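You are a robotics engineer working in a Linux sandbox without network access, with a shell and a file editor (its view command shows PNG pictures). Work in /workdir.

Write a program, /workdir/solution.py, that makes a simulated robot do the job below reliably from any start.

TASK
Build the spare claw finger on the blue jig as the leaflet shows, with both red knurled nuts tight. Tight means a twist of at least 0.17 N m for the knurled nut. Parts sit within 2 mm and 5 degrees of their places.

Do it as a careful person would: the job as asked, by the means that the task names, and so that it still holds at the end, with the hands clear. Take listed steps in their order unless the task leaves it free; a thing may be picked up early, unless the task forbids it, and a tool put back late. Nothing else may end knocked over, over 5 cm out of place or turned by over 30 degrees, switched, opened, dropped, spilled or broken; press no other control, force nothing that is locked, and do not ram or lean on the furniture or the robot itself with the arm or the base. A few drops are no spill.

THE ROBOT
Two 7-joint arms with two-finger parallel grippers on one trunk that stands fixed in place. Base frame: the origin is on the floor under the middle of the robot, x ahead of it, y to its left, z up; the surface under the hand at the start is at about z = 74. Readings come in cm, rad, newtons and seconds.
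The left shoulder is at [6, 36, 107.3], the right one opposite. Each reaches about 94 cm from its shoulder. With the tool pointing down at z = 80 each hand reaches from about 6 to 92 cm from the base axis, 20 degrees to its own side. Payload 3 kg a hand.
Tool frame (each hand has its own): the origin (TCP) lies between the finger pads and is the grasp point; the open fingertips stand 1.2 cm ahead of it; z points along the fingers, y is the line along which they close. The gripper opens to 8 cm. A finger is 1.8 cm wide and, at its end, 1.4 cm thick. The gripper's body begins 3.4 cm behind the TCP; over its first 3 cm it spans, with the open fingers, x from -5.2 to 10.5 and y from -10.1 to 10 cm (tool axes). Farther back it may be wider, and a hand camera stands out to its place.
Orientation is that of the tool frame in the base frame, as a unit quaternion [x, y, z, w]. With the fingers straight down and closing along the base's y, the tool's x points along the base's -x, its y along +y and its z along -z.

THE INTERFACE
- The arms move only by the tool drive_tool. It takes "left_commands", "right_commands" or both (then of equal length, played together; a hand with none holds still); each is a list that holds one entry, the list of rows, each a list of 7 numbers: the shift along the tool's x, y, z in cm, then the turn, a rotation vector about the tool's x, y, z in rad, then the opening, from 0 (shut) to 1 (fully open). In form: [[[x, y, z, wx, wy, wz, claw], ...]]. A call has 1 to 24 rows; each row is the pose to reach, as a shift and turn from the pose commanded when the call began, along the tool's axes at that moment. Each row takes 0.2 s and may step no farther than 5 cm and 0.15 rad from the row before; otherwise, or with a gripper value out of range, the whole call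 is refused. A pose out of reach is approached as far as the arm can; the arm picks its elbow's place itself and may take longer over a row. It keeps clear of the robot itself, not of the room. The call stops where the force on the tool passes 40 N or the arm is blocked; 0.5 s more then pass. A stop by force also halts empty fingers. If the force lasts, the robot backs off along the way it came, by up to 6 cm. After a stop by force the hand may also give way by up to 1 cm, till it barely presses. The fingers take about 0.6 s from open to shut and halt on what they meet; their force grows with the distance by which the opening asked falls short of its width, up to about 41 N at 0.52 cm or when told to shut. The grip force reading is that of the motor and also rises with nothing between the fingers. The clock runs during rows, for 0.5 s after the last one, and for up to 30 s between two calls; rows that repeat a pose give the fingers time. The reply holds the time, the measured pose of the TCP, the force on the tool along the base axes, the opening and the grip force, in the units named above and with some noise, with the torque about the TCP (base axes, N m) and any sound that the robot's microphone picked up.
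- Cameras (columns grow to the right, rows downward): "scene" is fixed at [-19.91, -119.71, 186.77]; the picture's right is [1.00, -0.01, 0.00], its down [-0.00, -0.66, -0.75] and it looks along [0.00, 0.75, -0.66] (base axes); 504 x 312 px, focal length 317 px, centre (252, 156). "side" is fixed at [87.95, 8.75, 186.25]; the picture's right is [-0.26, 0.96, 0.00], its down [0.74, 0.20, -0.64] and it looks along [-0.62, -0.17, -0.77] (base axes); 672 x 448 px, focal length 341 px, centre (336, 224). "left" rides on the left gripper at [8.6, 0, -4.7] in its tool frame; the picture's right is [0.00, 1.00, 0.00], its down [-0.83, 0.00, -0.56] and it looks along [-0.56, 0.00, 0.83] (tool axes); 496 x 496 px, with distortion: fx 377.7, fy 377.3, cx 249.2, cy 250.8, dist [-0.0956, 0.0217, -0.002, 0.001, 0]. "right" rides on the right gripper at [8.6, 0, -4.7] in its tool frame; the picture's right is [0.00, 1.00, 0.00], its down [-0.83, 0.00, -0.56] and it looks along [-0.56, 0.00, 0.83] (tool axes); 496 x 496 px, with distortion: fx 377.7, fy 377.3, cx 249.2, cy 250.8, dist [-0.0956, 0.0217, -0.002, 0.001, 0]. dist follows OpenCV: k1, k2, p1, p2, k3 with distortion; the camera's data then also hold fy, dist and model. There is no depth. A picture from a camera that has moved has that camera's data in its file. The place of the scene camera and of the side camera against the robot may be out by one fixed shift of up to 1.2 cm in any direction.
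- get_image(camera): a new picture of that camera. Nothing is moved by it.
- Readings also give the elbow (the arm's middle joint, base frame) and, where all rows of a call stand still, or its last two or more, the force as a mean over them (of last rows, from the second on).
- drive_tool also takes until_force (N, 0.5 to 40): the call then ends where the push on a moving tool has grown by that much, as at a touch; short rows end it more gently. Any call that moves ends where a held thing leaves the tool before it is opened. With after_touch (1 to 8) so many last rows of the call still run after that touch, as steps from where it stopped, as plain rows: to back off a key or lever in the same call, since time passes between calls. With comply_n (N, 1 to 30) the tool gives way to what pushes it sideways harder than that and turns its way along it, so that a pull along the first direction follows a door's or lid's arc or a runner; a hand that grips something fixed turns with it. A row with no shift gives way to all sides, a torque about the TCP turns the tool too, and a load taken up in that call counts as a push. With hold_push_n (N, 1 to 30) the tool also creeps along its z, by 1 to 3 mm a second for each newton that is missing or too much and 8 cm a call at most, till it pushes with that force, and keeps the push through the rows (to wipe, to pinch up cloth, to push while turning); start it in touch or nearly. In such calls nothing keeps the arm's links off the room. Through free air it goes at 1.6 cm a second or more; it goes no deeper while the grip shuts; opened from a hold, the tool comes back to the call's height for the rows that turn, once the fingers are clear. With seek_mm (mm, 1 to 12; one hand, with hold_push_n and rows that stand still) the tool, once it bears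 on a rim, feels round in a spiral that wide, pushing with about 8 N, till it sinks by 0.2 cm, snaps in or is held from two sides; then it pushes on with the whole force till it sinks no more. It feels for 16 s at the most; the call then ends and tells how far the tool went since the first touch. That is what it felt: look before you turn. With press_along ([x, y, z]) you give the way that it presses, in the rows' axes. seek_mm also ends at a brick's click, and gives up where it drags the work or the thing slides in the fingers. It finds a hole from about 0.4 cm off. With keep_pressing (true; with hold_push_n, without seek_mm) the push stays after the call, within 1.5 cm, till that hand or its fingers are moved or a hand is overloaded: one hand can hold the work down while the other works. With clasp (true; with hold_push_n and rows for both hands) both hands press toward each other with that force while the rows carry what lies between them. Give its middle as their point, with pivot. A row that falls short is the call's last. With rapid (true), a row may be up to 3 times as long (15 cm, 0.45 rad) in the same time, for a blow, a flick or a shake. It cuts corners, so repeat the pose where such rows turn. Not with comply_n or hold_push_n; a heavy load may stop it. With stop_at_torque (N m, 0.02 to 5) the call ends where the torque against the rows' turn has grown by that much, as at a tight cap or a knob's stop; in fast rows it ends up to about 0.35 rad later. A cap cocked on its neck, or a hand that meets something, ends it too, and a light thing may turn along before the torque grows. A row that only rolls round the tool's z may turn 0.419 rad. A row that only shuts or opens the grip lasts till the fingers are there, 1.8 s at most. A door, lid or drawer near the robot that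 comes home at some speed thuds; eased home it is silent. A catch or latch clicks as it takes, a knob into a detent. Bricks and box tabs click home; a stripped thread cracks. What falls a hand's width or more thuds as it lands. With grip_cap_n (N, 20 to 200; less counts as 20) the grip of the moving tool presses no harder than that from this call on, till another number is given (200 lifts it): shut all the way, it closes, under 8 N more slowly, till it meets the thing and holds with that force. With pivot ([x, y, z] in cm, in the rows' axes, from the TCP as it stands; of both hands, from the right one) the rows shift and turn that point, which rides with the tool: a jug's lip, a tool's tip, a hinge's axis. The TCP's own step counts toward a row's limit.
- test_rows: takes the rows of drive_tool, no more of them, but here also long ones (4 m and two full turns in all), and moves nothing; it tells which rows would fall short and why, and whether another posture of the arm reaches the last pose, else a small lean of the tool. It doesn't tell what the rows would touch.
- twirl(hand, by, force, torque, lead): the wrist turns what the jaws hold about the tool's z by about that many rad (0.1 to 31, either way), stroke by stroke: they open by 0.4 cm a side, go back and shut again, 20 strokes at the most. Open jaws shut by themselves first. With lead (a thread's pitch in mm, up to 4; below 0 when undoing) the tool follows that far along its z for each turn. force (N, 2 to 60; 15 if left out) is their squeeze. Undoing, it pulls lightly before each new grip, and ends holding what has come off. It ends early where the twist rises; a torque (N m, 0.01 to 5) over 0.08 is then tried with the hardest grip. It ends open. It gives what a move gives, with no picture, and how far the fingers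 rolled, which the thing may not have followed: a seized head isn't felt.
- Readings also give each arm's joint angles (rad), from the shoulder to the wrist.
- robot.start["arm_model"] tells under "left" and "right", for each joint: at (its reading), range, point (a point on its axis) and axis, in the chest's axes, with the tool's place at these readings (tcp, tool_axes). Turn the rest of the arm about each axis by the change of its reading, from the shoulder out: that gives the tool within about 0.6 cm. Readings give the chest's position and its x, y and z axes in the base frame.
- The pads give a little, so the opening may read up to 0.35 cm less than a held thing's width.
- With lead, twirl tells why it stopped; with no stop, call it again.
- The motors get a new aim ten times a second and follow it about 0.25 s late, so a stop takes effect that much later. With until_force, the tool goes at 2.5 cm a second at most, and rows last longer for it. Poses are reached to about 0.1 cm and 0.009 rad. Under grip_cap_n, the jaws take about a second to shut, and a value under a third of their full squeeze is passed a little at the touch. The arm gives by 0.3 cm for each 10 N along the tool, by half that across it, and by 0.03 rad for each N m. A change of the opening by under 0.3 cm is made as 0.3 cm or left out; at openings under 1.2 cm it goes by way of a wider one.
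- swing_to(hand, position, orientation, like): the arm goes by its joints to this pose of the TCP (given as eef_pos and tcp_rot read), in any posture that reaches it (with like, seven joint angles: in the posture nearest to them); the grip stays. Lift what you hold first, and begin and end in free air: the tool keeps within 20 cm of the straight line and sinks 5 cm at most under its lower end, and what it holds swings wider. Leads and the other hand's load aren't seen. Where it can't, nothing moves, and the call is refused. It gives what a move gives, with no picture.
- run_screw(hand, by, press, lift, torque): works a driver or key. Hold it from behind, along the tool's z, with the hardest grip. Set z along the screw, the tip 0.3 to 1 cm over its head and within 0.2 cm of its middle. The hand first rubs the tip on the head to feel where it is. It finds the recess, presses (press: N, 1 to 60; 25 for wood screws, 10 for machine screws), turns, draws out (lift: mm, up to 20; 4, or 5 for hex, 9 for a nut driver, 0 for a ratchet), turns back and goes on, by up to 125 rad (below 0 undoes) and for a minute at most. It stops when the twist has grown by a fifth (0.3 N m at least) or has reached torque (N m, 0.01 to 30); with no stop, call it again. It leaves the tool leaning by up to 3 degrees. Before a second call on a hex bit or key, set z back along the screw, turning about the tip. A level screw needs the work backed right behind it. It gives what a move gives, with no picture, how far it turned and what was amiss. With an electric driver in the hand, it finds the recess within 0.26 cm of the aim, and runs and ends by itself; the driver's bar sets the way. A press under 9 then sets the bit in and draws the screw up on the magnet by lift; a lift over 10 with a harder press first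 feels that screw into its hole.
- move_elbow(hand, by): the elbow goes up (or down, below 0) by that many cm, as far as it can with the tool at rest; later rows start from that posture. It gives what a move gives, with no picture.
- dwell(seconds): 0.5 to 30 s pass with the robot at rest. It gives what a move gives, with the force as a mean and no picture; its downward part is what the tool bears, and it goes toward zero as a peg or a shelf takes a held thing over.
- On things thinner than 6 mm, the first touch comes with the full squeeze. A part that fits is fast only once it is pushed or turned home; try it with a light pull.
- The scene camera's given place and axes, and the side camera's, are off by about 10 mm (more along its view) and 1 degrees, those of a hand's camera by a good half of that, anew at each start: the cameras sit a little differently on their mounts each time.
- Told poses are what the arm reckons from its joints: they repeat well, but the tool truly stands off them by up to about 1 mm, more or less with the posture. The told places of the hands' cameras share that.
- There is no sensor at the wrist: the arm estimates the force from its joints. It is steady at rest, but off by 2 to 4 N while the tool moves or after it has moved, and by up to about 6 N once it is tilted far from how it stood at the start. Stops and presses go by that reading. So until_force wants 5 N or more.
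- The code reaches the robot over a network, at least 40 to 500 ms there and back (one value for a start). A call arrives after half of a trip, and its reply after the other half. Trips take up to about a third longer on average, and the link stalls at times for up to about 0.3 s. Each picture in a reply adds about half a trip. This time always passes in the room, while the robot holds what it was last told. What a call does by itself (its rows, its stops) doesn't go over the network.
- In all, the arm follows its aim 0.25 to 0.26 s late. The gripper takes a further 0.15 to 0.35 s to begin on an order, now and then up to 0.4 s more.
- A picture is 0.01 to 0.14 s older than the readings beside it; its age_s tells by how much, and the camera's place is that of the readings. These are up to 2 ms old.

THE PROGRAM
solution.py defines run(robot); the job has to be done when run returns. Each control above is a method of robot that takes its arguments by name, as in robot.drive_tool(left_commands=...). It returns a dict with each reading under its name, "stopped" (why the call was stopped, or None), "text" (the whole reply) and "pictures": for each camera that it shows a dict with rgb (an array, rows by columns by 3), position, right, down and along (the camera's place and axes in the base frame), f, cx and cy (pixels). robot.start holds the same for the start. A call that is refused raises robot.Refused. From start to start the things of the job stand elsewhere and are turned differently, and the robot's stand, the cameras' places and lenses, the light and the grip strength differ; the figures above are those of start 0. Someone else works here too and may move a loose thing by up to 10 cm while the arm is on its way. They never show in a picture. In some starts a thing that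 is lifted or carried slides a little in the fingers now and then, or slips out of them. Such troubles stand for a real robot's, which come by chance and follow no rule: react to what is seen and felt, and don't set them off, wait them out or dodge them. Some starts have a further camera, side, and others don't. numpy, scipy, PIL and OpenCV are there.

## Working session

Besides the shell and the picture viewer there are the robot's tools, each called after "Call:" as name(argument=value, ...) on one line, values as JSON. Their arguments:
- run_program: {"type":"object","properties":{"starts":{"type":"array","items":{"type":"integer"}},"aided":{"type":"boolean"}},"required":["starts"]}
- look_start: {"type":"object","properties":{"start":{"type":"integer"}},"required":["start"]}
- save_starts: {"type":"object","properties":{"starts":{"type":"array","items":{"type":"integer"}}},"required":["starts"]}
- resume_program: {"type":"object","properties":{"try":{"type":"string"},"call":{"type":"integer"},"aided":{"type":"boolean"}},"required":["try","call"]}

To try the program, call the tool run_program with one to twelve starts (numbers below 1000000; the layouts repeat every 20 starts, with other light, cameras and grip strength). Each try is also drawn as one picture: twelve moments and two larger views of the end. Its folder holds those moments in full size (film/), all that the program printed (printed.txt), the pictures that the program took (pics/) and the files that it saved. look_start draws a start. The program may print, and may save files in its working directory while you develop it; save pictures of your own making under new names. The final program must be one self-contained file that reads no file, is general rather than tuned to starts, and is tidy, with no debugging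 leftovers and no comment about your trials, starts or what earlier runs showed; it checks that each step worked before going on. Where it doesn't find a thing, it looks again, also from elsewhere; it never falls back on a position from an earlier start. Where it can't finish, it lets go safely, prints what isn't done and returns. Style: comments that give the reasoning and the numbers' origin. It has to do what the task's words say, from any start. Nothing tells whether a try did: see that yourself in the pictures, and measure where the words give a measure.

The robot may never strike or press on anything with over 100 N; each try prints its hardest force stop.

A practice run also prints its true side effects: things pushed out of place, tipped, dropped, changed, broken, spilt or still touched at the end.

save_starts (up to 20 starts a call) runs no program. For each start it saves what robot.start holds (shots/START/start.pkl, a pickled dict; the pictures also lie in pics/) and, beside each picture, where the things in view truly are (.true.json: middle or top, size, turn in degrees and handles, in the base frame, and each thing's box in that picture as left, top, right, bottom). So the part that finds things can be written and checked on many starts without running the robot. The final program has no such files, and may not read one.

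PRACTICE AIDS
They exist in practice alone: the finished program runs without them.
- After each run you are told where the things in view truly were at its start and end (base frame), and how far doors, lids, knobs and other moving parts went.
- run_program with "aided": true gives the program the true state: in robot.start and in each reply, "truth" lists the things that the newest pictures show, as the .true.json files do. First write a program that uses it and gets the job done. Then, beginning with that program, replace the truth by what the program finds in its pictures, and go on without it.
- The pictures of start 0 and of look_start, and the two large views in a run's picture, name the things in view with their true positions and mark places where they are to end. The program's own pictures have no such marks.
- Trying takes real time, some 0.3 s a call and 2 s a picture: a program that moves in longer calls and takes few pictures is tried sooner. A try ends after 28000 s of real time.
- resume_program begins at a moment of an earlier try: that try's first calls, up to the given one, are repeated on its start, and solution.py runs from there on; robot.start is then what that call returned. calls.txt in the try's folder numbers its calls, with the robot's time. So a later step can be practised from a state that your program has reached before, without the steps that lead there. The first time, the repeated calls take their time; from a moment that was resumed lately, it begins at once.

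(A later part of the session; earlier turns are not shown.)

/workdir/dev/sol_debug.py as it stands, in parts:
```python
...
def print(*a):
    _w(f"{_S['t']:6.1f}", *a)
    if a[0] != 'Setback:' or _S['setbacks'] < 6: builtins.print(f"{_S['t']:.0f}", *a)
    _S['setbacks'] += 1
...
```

```bash
cd /workdir/runs; for s in 45 48 53; do echo == $s; grep -v '??' 024_start$s/log.txt | grep -B14 -A1 'does not go' | grep -v 'jig:\|slide\|last look' | cut -c1-170; done
```

```text
== 45
 585.4 at grip: 0.05 [ 0.03 -0.04 -0.  ] 
 593.2 inspect: bushing 0.40 [-0.04 -0.    0.59] [ 0.   -0.    0.42] [0. 0. 0.] | TRUE [ 0.06 -0.03  1.47] y104 t1
 600.5 touch: [-0.03  0.02  0.93] [ 1.4 -0.5  0.6] 
 607.8 touch: [-0.06  0.01  0.95] [ 1.  -1.4  1.4] 
 609.1 inspect: bushing 0.59 [-0.04 -0.    0.59] [ 0.   -0.    0.42] [ 0. -0.  0.] | TRUE [ 0.07 -0.05  1.  ] y104 t0
 614.4 touch: [ 0.03 -0.01  0.7 ] [-0.6 -2.1  2.5] 
 621.9 touch: [ 0.01 -0.01  0.54] [-0.6 -1.3  1.5] 
 628.9 touch: [0.01 0.02 0.52] [ 0.5 -1.3  1.8] 
 630.2 inspect: bushing 0.73 [-0.04 -0.    1.01] [0.   0.   0.34] [ 0. -0.  0.] | TRUE [ 0.05 -0.04  0.52] y104 t0
 638.2 touch: [0.06 0.03 0.17] [ 1.4 -1.7  0.4] 
 645.6 touch: [-0.05  0.01  0.19] [ 1.3 -1.9 -0.5] 
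 645.6 Setback: the bushing does not go in
 645.6 == call 363 done 6 [] [-0.3 -0.3 -0.3  2.6 -0.1  0.8 -2. ] [ 0.6  1.2  0.6  1.1 -0.6  1.1 -2. ]
--
 718.7 sits: bushing 0.86 [ 0.06  0.09 -0.  ] 1.92 | TRUE [ 0.08  0.06 -0.01] y108 t0
 718.7 == call 406 done 7 [] [-0.3 -0.3 -0.3  2.6 -0.1  0.8 -2. ] [ 0.7  0.9  0.3  1.4 -0.3  0.9 -0.1]
 727.0 plate: 0.91 [48.71 46.34 76.64] z[-0. -0.  1.] x-23 
 729.7 plate: 0.93 [48.72 46.35 76.6 ] z[-0. -0.  1.] x-23 
 734.2 at grip: 0.07 [-0.03  0.02 -0.06] 
 741.9 inspect: plate 0.85 [ 0.59 -1.22 -0.11] [-0.01 -0.02  0.2 ] [0.63 0.4  0.1 ] | TRUE [ 0.11 -0.01  0.21] y-89 t0
 750.0 touch: [-0.03 -0.01  0.62] [1.4 0.9 0.6] 
 757.5 touch: [0.   0.04 0.52] [ 0.3 -0.8  0.7] 
 759.8 inspect: plate 0.82 [ 0.58 -1.24  0.09] [ 0.01  0.02 -0.01] [ 2.07 -3.66  0.22] | TRUE [ 0.1  -0.03 -0.05] y-89 t4
 767.7 touch: [0.01 0.03 0.51] [0.5 1.7 0. ] 
 775.1 touch: [0.03 0.02 0.48] [-0.4 -1.2 -1.5] 
 777.3 inspect: plate 0.84 [ 0.59 -1.22  0.08] [ 0.01  0.02 -0.02] [ 2.7  -4.07  0.29] | TRUE [ 0.1   0.   -0.06] y-89 t5
 785.1 touch: [-0.01 -0.03  0.53] [ 0.4 -0.9 -2.1] 
 792.4 touch: [-0.01 -0.02  0.52] [1.9 0.5 1.5] 
 792.4 Setback: the plate does not go over the bolts
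 792.4 == call 449 done 7 [] [ 0.5  0.4 -0.1  2.3 -0.3  0.4 -0.9] [ 0.1 -0.4  0.2  2.7  0.1  0.8 -1.3]
== 48
 234.3 at grip: 0.05 [ 0.05 -0.01  0.  ] 
 240.0 inspect: spacer 0.91 [-0.03 -0.    0.6 ] [0.   0.   0.34] [-0.  0.  0.] | TRUE [ 0.06 -0.08  0.18] y-117 t0
 244.3 touch: [0.01 0.   2.98] [ 0.7 -0.2  0.9] 
 251.7 touch: [0.05 0.02 2.98] [0.  0.6 0.7] 
 252.6 inspect: spacer 0.95 [-0.03  0.    0.94] [ 0.  0. -0.] [-0.  0.  0.] | TRUE [ 0.08 -0.08 -0.17] y-117 t0
 258.0 touch: [0.02 0.05 2.96] [0.1 1.2 1.3] 
 265.1 touch: [0.05 0.02 2.92] [ 1.6  1.3 -0.6] 
 266.0 inspect: spacer 0.95 [-0.03  0.    0.94] [-0.  0.  0.] [-0. -0. -0.] | TRUE [ 0.13 -0.09 -0.24] y-115 t0
 272.5 touch: [0.06 0.06 2.94] [ 1.  -0.5  1. ] 
 279.8 touch: [ 0.02 -0.05  2.92] [ 0.2  0.7 -0.3] 
 279.8 Setback: the spacer does not go in
 279.8 == call 187 done 3 [] [-0.5 -0.3  0.   2.6  0.   0.8 -2.1] [-1.8 -0.8  2.5  1.7  0.7  0.8 -2.8]
== 53
 224.8 at grip: 0.01 [-0.01  0.01  0.01] 
 232.0 inspect: spacer 0.76 [ 0.1  -0.    0.95] [-0.    0.   -0.18] [-0. -0. -0.] | TRUE [ 0.06 -0.14 -0.05] y88 t0
 241.1 touch: [-0.04  0.05  0.17] [ 1.3 -1.2  0. ] 
 247.9 touch: [ 0.04 -0.05  0.17] [ 1.3 -0.8 -0.4] 
 249.0 inspect: spacer 0.79 [0.1  0.   0.76] [-0.  0. -0.] [-0. -0.  0.] | TRUE [ 0.06 -0.13  0.15] y88 t0
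 258.1 touch: [-0.02 -0.    0.17] [ 1.  -0.9 -0.5] 
 265.0 touch: [0.07 0.02 0.18] [ 0.7 -0.8 -0.7] 
 266.2 inspect: spacer 0.79 [0.1  0.   0.76] [-0.  0.  0.] [-0.  0. -0.] | TRUE [ 0.1  -0.07  0.14] y88 t0
 275.2 touch: [0.03 0.02 0.16] [ 1.9 -1.   0.1] 
 282.1 touch: [-0.    0.08  0.16] [ 0.6 -1.7 -0.6] 
 282.1 Setback: the spacer does not go in
 282.1 == call 188 done 3 [] [-0.3 -0.4  0.   2.7  0.   0.8 -1.9] [-1.9 -0.8  2.4  1.8  0.8  0.9 -3. ]
```

```bash
cd /workdir/runs; grep -v '??' 024_start48/log.txt | awk '$1>200 && $1<400' | cut -c1-190; echo;  grep -v '??' 024_start45/log.txt | awk '$1>700 && $1<900' | grep -v touch | cut -c1-190
```

```text
 200.2 touch: [ 0.02  0.   -0.11] [ 1.2 -0.3  1.1] 
 203.0 == call 136 done 2 [2] [-0.2  0.5  0.5  2.3 -0.6  0.5 -0.8] [-0.4 -0.5  0.8  2.7  0.5  0.9 -1.6]
 209.8 jig: [-0.05  0.02] 0.16 False 
 209.8 sits: plate 0.68 [0.02 0.05 0.02] 1.30 | TRUE [ 0.01 -0.04 -0.01] y-90 t0
 209.8 == call 143 done 3 [] [-0.2  0.1  0.6  2.5 -0.1  0.6  0.1] [-0.4 -0.5  0.8  2.7  0.5  0.9 -1.6]
 225.4 locate: spacer 0.91 [ 48.4  -13.36  76.1 ] z[-0. -0.  1.] x0 | TRUE [0.1  0.06 0.  ] y-122 t0
 225.4 grip: build it in 2.60 [ 48.4  -13.36  76.7 ] z[ 0.  0. -1.] x-5 
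 228.6 last look: 0.84 [ 0.01 -0.03 -0.  ] 
 234.3 at grip: 0.05 [ 0.05 -0.01  0.  ] 
 240.0 inspect: spacer 0.91 [-0.03 -0.    0.6 ] [0.   0.   0.34] [-0.  0.  0.] | TRUE [ 0.06 -0.08  0.18] y-117 t0
 240.0 jig: [ 0.18 -0.04] -0.14 True 
 244.3 touch: [0.01 0.   2.98] [ 0.7 -0.2  0.9] 
 251.7 touch: [0.05 0.02 2.98] [0.  0.6 0.7] 
 252.6 inspect: spacer 0.95 [-0.03  0.    0.94] [ 0.  0. -0.] [-0.  0.  0.] | TRUE [ 0.08 -0.08 -0.17] y-117 t0
 252.6 jig: [-0.03 -0.01] -0.06 False 
 258.0 touch: [0.02 0.05 2.96] [0.1 1.2 1.3] 
 265.1 touch: [0.05 0.02 2.92] [ 1.6  1.3 -0.6] 
 266.0 inspect: spacer 0.95 [-0.03  0.    0.94] [-0.  0.  0.] [-0. -0. -0.] | TRUE [ 0.13 -0.09 -0.24] y-115 t0
 266.0 jig: [-0.02  0.01] 0.05 False 
 272.5 touch: [0.06 0.06 2.94] [ 1.  -0.5  1. ] 
 279.8 touch: [ 0.02 -0.05  2.92] [ 0.2  0.7 -0.3] 
 279.8 Setback: the spacer does not go in
 279.8 == call 187 done 3 [] [-0.5 -0.3  0.   2.6  0.   0.8 -2.1] [-1.8 -0.8  2.5  1.7  0.7  0.8 -2.8]
 288.5 swing: right [ 0.17 -0.37  0.18  2.72  0.1   0.8  -1.3 ] (np.float64(0.08273149411098611), np.float64(0.0020003014014518396)) 
 292.4 inspect: spacer 0.90 [-0.03  0.    0.94] [0. 0. 0.] [-0. -0. -0.] | TRUE [0.06 0.02 0.17] y-116 t0
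 297.9 put down: [  0. 180.] [0.05 0.03 0.13] 
 311.2 locate: spacer 0.90 [41.72 14.99 75.  ] z[-0.  0.  1.] x-0 | TRUE [-0.02 -0.09  0.  ] y-116 t0
 311.2 grip: build it in 2.60 [41.72 14.99 75.6 ] z[ 0. -0. -1.] x-1 
 320.4 last look: 0.90 [ 0.   -0.01 -0.  ] 
 324.9 at grip: 0.06 [-0.04 -0.01  0.03] 
 330.1 inspect: spacer 0.96 [ 0.04 -0.    0.62] [0. 0. 0.] [-0.  0.  0.] | TRUE [-0.01 -0.03  0.05] y-115 t1
 330.1 jig: [-0.15  0.01] 0.09 True 
 339.4 touch: [ 0.05 -0.   -0.  ] [0.8 1.5 0.5] 
 342.6 == call 225 done 3 [3] [-0.5 -0.3  0.   2.6  0.   0.8 -2.1] [ 0.4  0.7  0.4  1.7 -0.4  0.8 -2.2]
 349.5 jig: [-0.08  0.03] 0.03 False 
 349.5 sits: spacer 0.60 [ 0.02 -0.02 -0.01] 5.38 | TRUE [-0.03  0.02 -0.  ] y-115 t0
 349.5 == call 232 done 4 [] [-0.5 -0.3  0.   2.6  0.   0.8 -2.1] [ 0.6  0.6  0.2  1.8 -0.1  0.7 -0.9]
 362.1 locate: spacer 0.90 [ 58.09 -21.58  75.  ] z[-0. -0.  1.] x-0 | TRUE [ 0.01 -0.02  0.  ] y-2 t0
 362.1 grip: build it in 2.60 [ 58.09 -21.58  75.6 ] z[ 0.  0. -1.] x7 
 372.2 last look: 0.89 [ 0.01 -0.02 -0.  ] 
 376.7 at grip: 0.06 [ 0.06  0.01 -0.01] 
 383.8 inspect: spacer 0.95 [-0.06  0.    0.6 ] [0. 0. 0.] [-0.  0.  0.] | TRUE [-0.    0.03  0.04] y-9 t0
 383.8 jig: [0.04 0.  ] -0.06 False 
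 394.9 touch: [ 0.04 -0.01  0.01] [1.  0.  0.1] 
 398.5 == call 260 done 4 [4] [-0.5 -0.3  0.   2.6  0.   0.8 -2.1] [ 0.6  1.   0.4  1.1 -0.4  1.  -2.1]

 709.7 == call 399 done 6 [6] [-0.3 -0.3 -0.3  2.6 -0.1  0.8 -2. ] [ 0.6  1.1  0.6  1.1 -0.6  1.1 -2. ]
 718.7 jig: [-0.   -0.09] 0.00 False 
 718.7 sits: bushing 0.86 [ 0.06  0.09 -0.  ] 1.92 | TRUE [ 0.08  0.06 -0.01] y108 t0
 718.7 == call 406 done 7 [] [-0.3 -0.3 -0.3  2.6 -0.1  0.8 -2. ] [ 0.7  0.9  0.3  1.4 -0.3  0.9 -0.1]
 727.0 plate: 0.91 [48.71 46.34 76.64] z[-0. -0.  1.] x-23 
 729.7 plate: 0.93 [48.72 46.35 76.6 ] z[-0. -0.  1.] x-23 
 734.2 at grip: 0.07 [-0.03  0.02 -0.06] 
 741.9 inspect: plate 0.85 [ 0.59 -1.22 -0.11] [-0.01 -0.02  0.2 ] [0.63 0.4  0.1 ] | TRUE [ 0.11 -0.01  0.21] y-89 t0
 759.8 inspect: plate 0.82 [ 0.58 -1.24  0.09] [ 0.01  0.02 -0.01] [ 2.07 -3.66  0.22] | TRUE [ 0.1  -0.03 -0.05] y-89 t4
 777.3 inspect: plate 0.84 [ 0.59 -1.22  0.08] [ 0.01  0.02 -0.02] [ 2.7  -4.07  0.29] | TRUE [ 0.1   0.   -0.06] y-89 t5
 792.4 Setback: the plate does not go over the bolts
 792.4 == call 449 done 7 [] [ 0.5  0.4 -0.1  2.3 -0.3  0.4 -0.9] [ 0.1 -0.4  0.2  2.7  0.1  0.8 -1.3]
 798.8 inspect: plate 0.85 [ 0.6  -1.2   0.07] [ 0.04 -0.01 -0.03] [-0.17 -3.31 -0.01] | TRUE [ 0.11 -0.1  -0.09] y-113 t4
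 809.2 plate: 0.91 [48.51 46.44 76.62] z[-0. -0.  1.] x-23 
 811.8 plate: 0.94 [48.52 46.43 76.57] z[-0. -0.  1.] x-23 
 816.3 at grip: 0.04 [-0.01  0.04 -0.02] 
 823.9 inspect: plate 0.80 [ 0.58 -1.22 -0.05] [-0.   -0.01  0.14] [0.72 0.42 0.15] | TRUE [ 0.03 -0.05  0.08] y-89 t0
 851.7 == call 484 done 7 [7] [ 0.3  0.4  0.1  2.3 -0.1  0.4 -1.1] [ 0.1 -0.4  0.2  2.7  0.1  0.8 -1.3]
 859.7 jig: [-0.22 -0.09] -0.99 True 
 859.7 sits: plate 0.80 [ 0.02 -0.02 -0.04] 0.48 | TRUE [-0.01  0.05 -0.01] y-90 t0
 859.7 == call 491 done 8 [] [ 0.3  0.   0.1  2.5 -0.   0.6  0. ] [ 0.1 -0.4  0.2  2.7  0.1  0.8 -1.3]
 877.6 locate: nut 0.89 [40.09  0.19 74.97] z[-0.76 -0.08  0.64] x15 | TRUE [0.01 0.01 0.03] y153 t48
 877.6 grip: stand it up 3.60 [39.53  0.14 75.54] z[ 0.64  0.06 -0.76] x6 
 882.9 last look: 0.88 [-0.02  0.02 -0.01] 
 888.1 at grip: 0.03 [-0.02  0.01  0.02] 
 895.9 inspect: nut 0.89 [0.07 0.   0.84] [-0. -0. -0.] [-0. -0.  0.] | TRUE [ 0.05 -0.02 -0.02] y156 t1
```

```bash
cd /workdir; cat > solution.py <<'E'
def run(robot):
    robot.drive_tool(right_commands=[[[0,0,0,0,0,0,0]]*4], left_commands=[[[0,0,0,0,0,0,0]]*4])
    r = robot.dwell(seconds=1)
    print('F', r['left_finger_force'], r['right_finger_force'], r['right_width'])
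E
```

```text
(no output)
```

Call:
run_program(starts=[0,37,45,59,48,51,53,54], aided=true)

```text
start 0: the program ran to its end; ended at 4 s after 2 calls; force stops 0; side effects: none; picture: runs/027_start0/film.png
truly, at the start (base frame, cm): hex bolt middle [47.9, -23.3, 77.1], turned 118.0 degrees; finger plate middle [45.5, 21.9, 76.3], turned -77.0 degrees; black spacer middle [58.8, -39.5, 75.0], turned -78.0 degrees; hex bolt middle [59.1, -22.3, 77.1], turned -26.0 degrees; finger plate middle [53.7, 23.7, 76.3], turned -77.0 degrees; black spacer middle [45.4, -36.3, 76.1], turned 79.0 degrees; pivot bushing middle [61.8, -28.1, 74.8], turned 90.0 degrees; grip roller middle [48.2, -31.7, 76.4], turned -8.0 degrees; knurled nut middle [41.8, -23.3, 75.8], turned -43.0 degrees; knurled nut middle [49.7, -17.6, 75.1], turned -14.0 degrees; finger jig middle [53.5, -3.0, 75.2], turned -90.0 degrees; bolt board middle [50.5, -27.5, 75.1], turned -90.0 degrees; plate board middle [49.8, 22.4, 75.0], turned -77.0 degrees; claw finger leaflet middle [78.2, -2.6, 87.3], turned -78.0 degrees; towel middle [81.2, -36.3, 76.4], its own corners [[86.3, -37.2, 74.1], [89.1, -29.0, 76.4], [85.7, -29.7, 76.6], [70.8, -42.6, 74.1]], 22% lying open
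truly, at the end (base frame, cm): hex bolt middle [47.9, -23.3, 77.1], turned 118.0 degrees; finger plate middle [45.5, 21.9, 76.3], turned -77.0 degrees; black spacer middle [58.8, -39.5, 75.0], turned -78.0 degrees; hex bolt middle [59.1, -22.3, 77.1], turned -26.0 degrees; finger plate middle [53.7, 23.7, 76.3], turned -77.0 degrees; black spacer middle [45.4, -36.3, 76.1], turned 79.0 degrees; pivot bushing middle [61.8, -28.1, 74.8], turned 90.0 degrees; grip roller middle [48.2, -31.7, 76.4], turned -8.0 degrees; knurled nut middle [41.8, -23.3, 75.8], turned -43.0 degrees; knurled nut middle [49.7, -17.6, 75.1], turned -14.0 degrees; finger jig middle [53.5, -3.0, 75.2], turned -90.0 degrees; bolt board middle [50.5, -27.5, 75.1], turned -90.0 degrees; plate board middle [49.8, 22.4, 75.0], turned -77.0 degrees; claw finger leaflet middle [78.2, -2.6, 87.3], turned -78.0 degrees; towel middle [81.2, -36.3, 76.4], its own corners [[86.3, -37.2, 74.1], [89.1, -29.0, 76.4], [85.7, -29.7, 76.6], [70.8, -42.6, 74.1]], 22% lying open
F 31.3 31.3 0.0

start 37: the program ran to its end; ended at 5 s after 2 calls; force stops 0; side effects: none; picture: runs/027_start37/film.png
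truly, at the start (base frame, cm): finger plate middle [51.6, 29.3, 76.3], turned -90.0 degrees; black spacer middle [58.7, -28.7, 76.1], turned -142.0 degrees; finger plate middle [60.0, 29.3, 76.3], turned -90.0 degrees; black spacer middle [59.2, -33.8, 75.0], turned 144.0 degrees; pivot bushing middle [60.4, -17.1, 75.4], turned 34.0 degrees; grip roller middle [54.0, -27.6, 76.4], turned 45.0 degrees; knurled nut middle [40.6, -26.5, 75.0], turned -23.0 degrees; knurled nut middle [40.5, -18.1, 75.0], turned -23.0 degrees; bolt board middle [50.5, -22.5, 75.1], turned -90.0 degrees; plate board middle [55.9, 28.9, 75.0], turned -90.0 degrees; finger jig middle [53.5, 2.0, 75.2], turned -90.0 degrees; claw finger leaflet middle [86.3, 2.5, 87.3], turned -104.0 degrees; towel middle [81.2, -31.3, 76.4], its own corners [[86.4, -32.1, 74.1], [89.2, -24.0, 76.4], [85.7, -24.7, 76.6], [70.8, -37.6, 74.1]], 22% lying open; team t-shirt middle [78.5, 40.8, 76.6], its own corners (two of the hem, then the upper outer ends) [[84.0, 43.1, 74.6], [81.4, 38.5, 74.2], [77.6, 44.2, 74.1], [78.6, 26.2, 74.7]], the middle of its top edge [74.5, 37.0, 74.2], 20% lying open
truly, at the end (base frame, cm): finger plate middle [51.6, 29.3, 76.3], turned -90.0 degrees; black spacer middle [58.7, -28.7, 76.1], turned -142.0 degrees; finger plate middle [60.0, 29.3, 76.3], turned -90.0 degrees; black spacer middle [59.2, -33.8, 75.0], turned 144.0 degrees; pivot bushing middle [60.4, -17.1, 75.4], turned 34.0 degrees; grip roller middle [54.0, -27.6, 76.4], turned 45.0 degrees; knurled nut middle [40.6, -26.5, 75.0], turned -23.0 degrees; knurled nut middle [40.5, -18.1, 75.0], turned -23.0 degrees; bolt board middle [50.5, -22.5, 75.1], turned -90.0 degrees; plate board middle [55.9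, 28.9, 75.0], turned -90.0 degrees; finger jig middle [53.5, 2.0, 75.2], turned -90.0 degrees; claw finger leaflet middle [86.3, 2.5, 87.3], turned -104.0 degrees; towel middle [81.2, -31.3, 76.4], its own corners [[86.4, -32.1, 74.1], [89.2, -24.0, 76.4], [85.7, -24.7, 76.6], [70.8, -37.6, 74.1]], 22% lying open; team t-shirt middle [78.5, 40.8, 76.6], its own corners (two of the hem, then the upper outer ends) [[84.0, 43.1, 74.6], [81.4, 38.5, 74.2], [77.6, 44.2, 74.1], [78.6, 26.2, 74.7]], the middle of its top edge [74.5, 37.0, 74.2], 20% lying open
F 27.7 28.1 0.0

start 45: the program ran to its end; ended at 4 s after 2 calls; force stops 0; side effects: none; picture: runs/027_start45/film.png
truly, at the start (base frame, cm): hex bolt middle [60.2, -6.1, 76.0], turned -50.0 degrees; finger plate middle [48.4, 46.9, 76.3], turned -113.0 degrees; black spacer middle [57.3, -16.1, 76.1], turned 78.0 degrees; hex bolt middle [61.2, 3.6, 74.4], turned -23.0 degrees; finger plate middle [56.1, 43.7, 76.3], turned -113.0 degrees; pivot bushing middle [45.8, -11.1, 76.5], turned 98.0 degrees; grip roller middle [54.0, -9.3, 76.5], turned -158.0 degrees; knurled nut middle [40.1, 0.2, 75.0], turned 153.0 degrees; knurled nut middle [47.1, 2.4, 75.0], turned 62.0 degrees; plate board middle [52.2, 44.9, 75.0], turned -113.0 degrees; finger jig middle [53.5, 17.0, 75.2], turned -90.0 degrees; bolt board middle [50.5, -7.5, 75.1], turned -90.0 degrees; towel middle [81.2, -16.3, 76.4], its own corners [[86.3, -17.2, 74.1], [89.1, -9.0, 76.4], [85.7, -9.7, 76.6], [70.8, -22.6, 74.1]], 22% lying open; claw finger leaflet middle [80.0, 18.1, 87.3], turned -80.0 degrees; team t-shirt middle [78.5, 55.8, 76.6], its own corners (two of the hem, then the upper outer ends) [[84.0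, 58.1, 74.6], [81.4, 53.4, 74.2], [77.6, 59.2, 74.1], [78.7, 41.2, 74.7]], the middle of its top edge [74.5, 52.0, 74.2], 20% lying open; folded team t-shirt middle [49.0, 72.7, 77.1], turned -89.0 degrees
truly, at the end (base frame, cm): hex bolt middle [60.2, -6.1, 76.0], turned -50.0 degrees; finger plate middle [48.4, 46.9, 76.3], turned -113.0 degrees; black spacer middle [57.3, -16.1, 76.1], turned 78.0 degrees; hex bolt middle [61.2, 3.6, 74.4], turned -23.0 degrees; finger plate middle [56.1, 43.7, 76.3], turned -113.0 degrees; pivot bushing middle [45.8, -11.1, 76.5], turned 98.0 degrees; grip roller middle [54.0, -9.3, 76.5], turned -158.0 degrees; knurled nut middle [40.1, 0.2, 75.0], turned 153.0 degrees; knurled nut middle [47.1, 2.4, 75.0], turned 62.0 degrees; plate board middle [52.2, 44.9, 75.0], turned -113.0 degrees; finger jig middle [53.5, 17.0, 75.2], turned -90.0 degrees; bolt board middle [50.5, -7.5, 75.1], turned -90.0 degrees; towel middle [81.2, -16.3, 76.4], its own corners [[86.3, -17.2, 74.1], [89.1, -9.0, 76.4], [85.7, -9.7, 76.6], [70.8, -22.6, 74.1]], 22% lying open; claw finger leaflet middle [80.0, 18.1, 87.3], turned -80.0 degrees; team t-shirt middle [78.5, 55.8, 76.6], its own corners (two of the hem, then the upper outer ends) [[84.0, 58.1, 74.6], [81.4, 53.4, 74.2], [77.6, 59.2, 74.1], [78.7, 41.2, 74.7]], the middle of its top edge [74.5, 52.0, 74.2], 20% lying open; folded team t-shirt middle [49.0, 72.7, 77.1], turned -89.0 degrees
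F 34.6 34.5 0.0

start 59: the program ran to its end; ended at 4 s after 2 calls; force stops 0; side effects: none; picture: runs/027_start59/film.png
truly, at the start (base frame, cm): hex bolt middle [52.7, -7.5, 77.1], turned -34.0 degrees; finger plate middle [53.3, 39.2, 76.3], turned -69.0 degrees; black spacer middle [53.5, -23.7, 75.0], turned -112.0 degrees; hex bolt middle [63.9, -8.5, 77.1], turned -77.0 degrees; finger plate middle [61.1, 42.3, 76.3], turned -69.0 degrees; black spacer middle [57.3, -25.2, 75.0], turned -23.0 degrees; pivot bushing middle [49.7, -10.1, 76.5], turned 6.0 degrees; grip roller middle [44.3, -12.2, 75.1], turned -90.0 degrees; knurled nut middle [58.6, -13.7, 75.8], turned -113.0 degrees; knurled nut middle [65.5, -16.4, 74.9], turned 86.0 degrees; bolt board middle [55.5, -12.5, 75.1], turned -90.0 degrees; plate board middle [57.5, 40.4, 75.0], turned -69.0 degrees; finger jig middle [58.5, 12.0, 75.2], turned -90.0 degrees; claw finger leaflet middle [93.1, 13.2, 87.3], turned -98.0 degrees; team t-shirt middle [83.5, 50.8, 76.6], its own corners (two of the hem, then the upper outer ends) [[89.0, 53.1, 74.6], [86.4, 48.4, 74.2], [82.6, 54.2, 74.1], [83.7, 36.2, 74.7]], the middle of its top edge [79.5, 47.0, 74.2], 20% lying open; towel middle [86.2, -21.3, 76.4], its own corners [[91.3, -22.2, 74.1], [94.1, -14.0, 76.4], [90.7, -14.7, 76.6], [75.8, -27.6, 74.1]], 22% lying open
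truly, at the end (base frame, cm): hex bolt middle [52.7, -7.5, 77.1], turned -34.0 degrees; finger plate middle [53.3, 39.2, 76.3], turned -69.0 degrees; black spacer middle [53.5, -23.7, 75.0], turned -112.0 degrees; hex bolt middle [63.9, -8.5, 77.1], turned -77.0 degrees; finger plate middle [61.1, 42.3, 76.3], turned -69.0 degrees; black spacer middle [57.3, -25.2, 75.0], turned -23.0 degrees; pivot bushing middle [49.7, -10.1, 76.5], turned 6.0 degrees; grip roller middle [44.3, -12.2, 75.1], turned -90.0 degrees; knurled nut middle [58.6, -13.7, 75.8], turned -113.0 degrees; knurled nut middle [65.5, -16.4, 74.9], turned 86.0 degrees; bolt board middle [55.5, -12.5, 75.1], turned -90.0 degrees; plate board middle [57.5, 40.4, 75.0], turned -69.0 degrees; finger jig middle [58.5, 12.0, 75.2], turned -90.0 degrees; claw finger leaflet middle [93.1, 13.2, 87.3], turned -98.0 degrees; team t-shirt middle [83.5, 50.8, 76.6], its own corners (two of the hem, then the upper outer ends) [[89.0, 53.1, 74.6], [86.4, 48.4, 74.2], [82.6, 54.2, 74.1], [83.7, 36.2, 74.7]], the middle of its top edge [79.5, 47.0, 74.2], 20% lying open; towel middle [86.2, -21.3, 76.4], its own corners [[91.3, -22.2, 74.1], [94.1, -14.0, 76.4], [90.7, -14.7, 76.6], [75.8, -27.6, 74.1]], 22% lying open
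F 23.1 20.6 0.0

start 48: the program ran to its end; ended at 4 s after 2 calls; force stops 0; side effects: none; picture: runs/027_start48/film.png
truly, at the start (base frame, cm): hex bolt middle [59.0, 1.7, 77.1], turned 74.0 degrees; finger plate middle [50.0, 45.1, 76.3], turned -89.0 degrees; finger plate middle [58.4, 45.2, 76.3], turned -89.0 degrees; black spacer middle [58.1, -21.6, 75.0], turned -2.0 degrees; grip roller middle [55.3, -6.7, 76.4], turned 107.0 degrees; knurled nut middle [48.5, 4.6, 74.7], turned 39.0 degrees; towel middle [81.2, -16.3, 76.4], its own corners [[86.3, -17.2, 74.1], [89.1, -9.0, 76.4], [85.7, -9.7, 76.6], [70.8, -22.6, 74.1]], 22% lying open; bolt board middle [52.2, -6.8, 75.1], turned -81.0 degrees; finger jig middle [53.5, 17.0, 75.2], turned -90.0 degrees; plate board middle [54.3, 44.7, 75.0], turned -89.0 degrees; claw finger leaflet middle [82.2, 17.2, 87.3], turned -105.0 degrees
truly, at the end (base frame, cm): hex bolt middle [59.0, 1.7, 77.1], turned 74.0 degrees; finger plate middle [50.0, 45.1, 76.3], turned -89.0 degrees; finger plate middle [58.4, 45.2, 76.3], turned -89.0 degrees; black spacer middle [58.1, -21.6, 75.0], turned -2.0 degrees; grip roller middle [55.3, -6.7, 76.4], turned 107.0 degrees; knurled nut middle [48.5, 4.6, 74.7], turned 39.0 degrees; towel middle [81.2, -16.3, 76.4], its own corners [[86.3, -17.2, 74.1], [89.1, -9.0, 76.4], [85.7, -9.7, 76.6], [70.8, -22.6, 74.1]], 22% lying open; bolt board middle [52.2, -6.8, 75.1], turned -81.0 degrees; finger jig middle [53.5, 17.0, 75.2], turned -90.0 degrees; plate board middle [54.3, 44.7, 75.0], turned -89.0 degrees; claw finger leaflet middle [82.2, 17.2, 87.3], turned -105.0 degrees
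F 24.3 22.0 0.0

start 51: the program ran to its end; ended at 4 s after 2 calls; force stops 0; side effects: none; picture: runs/027_start51/film.png
truly, at the start (base frame, cm): finger plate middle [51.4, 33.6, 76.3], turned -88.0 degrees; black spacer middle [55.9, -25.4, 76.1], turned 154.0 degrees; hex bolt middle [67.8, -5.6, 74.9], turned -82.0 degrees; finger plate middle [59.8, 33.8, 76.3], turned -88.0 degrees; black spacer middle [61.2, -32.5, 75.0], turned -61.0 degrees; pivot bushing middle [63.8, -21.1, 76.5], turned -88.0 degrees; grip roller middle [49.3, -16.9, 75.3], turned -98.0 degrees; knurled nut middle [53.7, -12.8, 75.8], turned -85.0 degrees; knurled nut middle [54.6, -17.1, 75.8], turned 10.0 degrees; plate board middle [55.7, 33.3, 75.0], turned -88.0 degrees; finger jig middle [63.5, 7.0, 75.2], turned -90.0 degrees; bolt board middle [59.9, -17.9, 75.1], turned -85.0 degrees; towel middle [91.2, -26.3, 76.4], its own corners [[96.3, -27.1, 74.1], [99.2, -19.0, 76.4], [95.7, -19.7, 76.6], [80.8, -32.6, 74.1]], 22% lying open
truly, at the end (base frame, cm): finger plate middle [51.4, 33.6, 76.3], turned -88.0 degrees; black spacer middle [55.9, -25.4, 76.1], turned 154.0 degrees; hex bolt middle [67.8, -5.6, 74.9], turned -82.0 degrees; finger plate middle [59.8, 33.8, 76.3], turned -88.0 degrees; black spacer middle [61.2, -32.5, 75.0], turned -61.0 degrees; pivot bushing middle [63.8, -21.1, 76.5], turned -88.0 degrees; grip roller middle [49.3, -16.9, 75.3], turned -98.0 degrees; knurled nut middle [53.7, -12.8, 75.8], turned -85.0 degrees; knurled nut middle [54.6, -17.1, 75.8], turned 10.0 degrees; plate board middle [55.7, 33.3, 75.0], turned -88.0 degrees; finger jig middle [63.5, 7.0, 75.2], turned -90.0 degrees; bolt board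 middle [59.9, -17.9, 75.1], turned -85.0 degrees; towel middle [91.2, -26.3, 76.4], its own corners [[96.3, -27.1, 74.1], [99.2, -19.0, 76.4], [95.7, -19.7, 76.6], [80.8, -32.6, 74.1]], 22% lying open
F 19.2 19.9 0.0

start 53: the program ran to its end; ended at 4 s after 2 calls; force stops 0; side effects: none; picture: runs/027_start53/film.png
truly, at the start (base frame, cm): hex bolt middle [60.2, -20.3, 76.0], turned -12.0 degrees; finger plate middle [50.6, 36.2, 76.3], turned -87.0 degrees; finger plate middle [59.0, 36.7, 76.3], turned -87.0 degrees; pivot bushing middle [53.9, -9.9, 76.5], turned -52.0 degrees; grip roller middle [53.3, -16.0, 76.4], turned 156.0 degrees; knurled nut middle [47.2, -7.6, 75.0], turned -112.0 degrees; finger jig middle [53.5, 7.0, 75.2], turned -90.0 degrees; bolt board middle [50.5, -17.5, 75.1], turned -90.0 degrees; towel middle [81.2, -26.3, 76.4], its own corners [[86.3, -27.2, 74.1], [89.1, -19.0, 76.4], [85.7, -19.7, 76.6], [70.8, -32.6, 74.1]], 22% lying open; plate board middle [55.0, 36.0, 75.0], turned -87.0 degrees; claw finger leaflet middle [84.2, 8.1, 87.3], turned -100.0 degrees
truly, at the end (base frame, cm): hex bolt middle [60.2, -20.3, 76.0], turned -12.0 degrees; finger plate middle [50.6, 36.2, 76.3], turned -87.0 degrees; finger plate middle [59.0, 36.7, 76.3], turned -87.0 degrees; pivot bushing middle [53.9, -9.9, 76.5], turned -52.0 degrees; grip roller middle [53.3, -16.0, 76.4], turned 156.0 degrees; knurled nut middle [47.2, -7.6, 75.0], turned -112.0 degrees; finger jig middle [53.5, 7.0, 75.2], turned -90.0 degrees; bolt board middle [50.5, -17.5, 75.1], turned -90.0 degrees; towel middle [81.2, -26.3, 76.4], its own corners [[86.3, -27.2, 74.1], [89.1, -19.0, 76.4], [85.7, -19.7, 76.6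], [70.8, -32.6, 74.1]], 22% lying open; plate board middle [55.0, 36.0, 75.0], turned -87.0 degrees; claw finger leaflet middle [84.2, 8.1, 87.3], turned -100.0 degrees
F 19.0 19.1 0.0

start 54: the program ran to its end; ended at 4 s after 2 calls; force stops 0; side effects: none; picture: runs/027_start54/film.png
truly, at the start (base frame, cm): hex bolt middle [59.2, -8.2, 76.0], turned -78.0 degrees; finger plate middle [49.6, 34.3, 76.3], turned -69.0 degrees; black spacer middle [42.4, -23.6, 75.0], turned -85.0 degrees; hex bolt middle [51.3, -20.7, 77.1], turned -111.0 degrees; finger plate middle [57.5, 37.3, 76.3], turned -69.0 degrees; black spacer middle [58.3, -31.7, 75.0], turned 100.0 degrees; pivot bushing middle [45.1, -10.8, 76.5], turned -97.0 degrees; grip roller middle [56.3, -16.2, 76.5], turned -118.0 degrees; knurled nut middle [49.1, -13.9, 75.8], turned 92.0 degrees; knurled nut middle [47.1, -20.3, 75.8], turned -145.0 degrees; bolt board middle [52.7, -17.5, 75.1], turned -94.0 degrees; plate board middle [53.8, 35.4, 75.0], turned -69.0 degrees; finger jig middle [53.5, 7.0, 75.2], turned -90.0 degrees; claw finger leaflet middle [85.3, 7.0, 87.3], turned -96.0 degrees; team t-shirt middle [78.5, 45.8, 76.6], its own corners (two of the hem, then the upper outer ends) [[84.0, 48.1, 74.6], [81.4, 43.5, 74.2], [77.6, 49.2, 74.1], [78.6, 31.2, 74.7]], the middle of its top edge [74.5, 42.0, 74.2], 20% lying open; towel middle [81.2, -26.3, 76.4], its own corners [[86.3, -27.1, 74.1], [89.2, -19.0, 76.4], [85.7, -19.7, 76.6], [70.8, -32.6, 74.1]], 22% lying open
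truly, at the end (base frame, cm): hex bolt middle [59.2, -8.2, 76.0], turned -78.0 degrees; finger plate middle [49.6, 34.3, 76.3], turned -69.0 degrees; black spacer middle [42.4, -23.6, 75.0], turned -85.0 degrees; hex bolt middle [51.3, -20.7, 77.1], turned -111.0 degrees; finger plate middle [57.5, 37.3, 76.3], turned -69.0 degrees; black spacer middle [58.3, -31.7, 75.0], turned 100.0 degrees; pivot bushing middle [45.1, -10.8, 76.5], turned -97.0 degrees; grip roller middle [56.3, -16.2, 76.5], turned -118.0 degrees; knurled nut middle [49.1, -13.9, 75.8], turned 92.0 degrees; knurled nut middle [47.1, -20.3, 75.8], turned -145.0 degrees; bolt board middle [52.7, -17.5, 75.1], turned -94.0 degrees; plate board middle [53.8, 35.4, 75.0], turned -69.0 degrees; finger jig middle [53.5, 7.0, 75.2], turned -90.0 degrees; claw finger leaflet middle [85.3, 7.0, 87.3], turned -96.0 degrees; team t-shirt middle [78.5, 45.8, 76.6], its own corners (two of the hem, then the upper outer ends) [[84.0, 48.1, 74.6], [81.4, 43.5, 74.2], [77.6, 49.2, 74.1], [78.6, 31.2, 74.7]], the middle of its top edge [74.5, 42.0, 74.2], 20% lying open; towel middle [81.2, -26.3, 76.4], its own corners [[86.3, -27.1, 74.1], [89.2, -19.0, 76.4], [85.7, -19.7, 76.6], [70.8, -32.6, 74.1]], 22% lying open
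F 21.4 19.8 0.0
```

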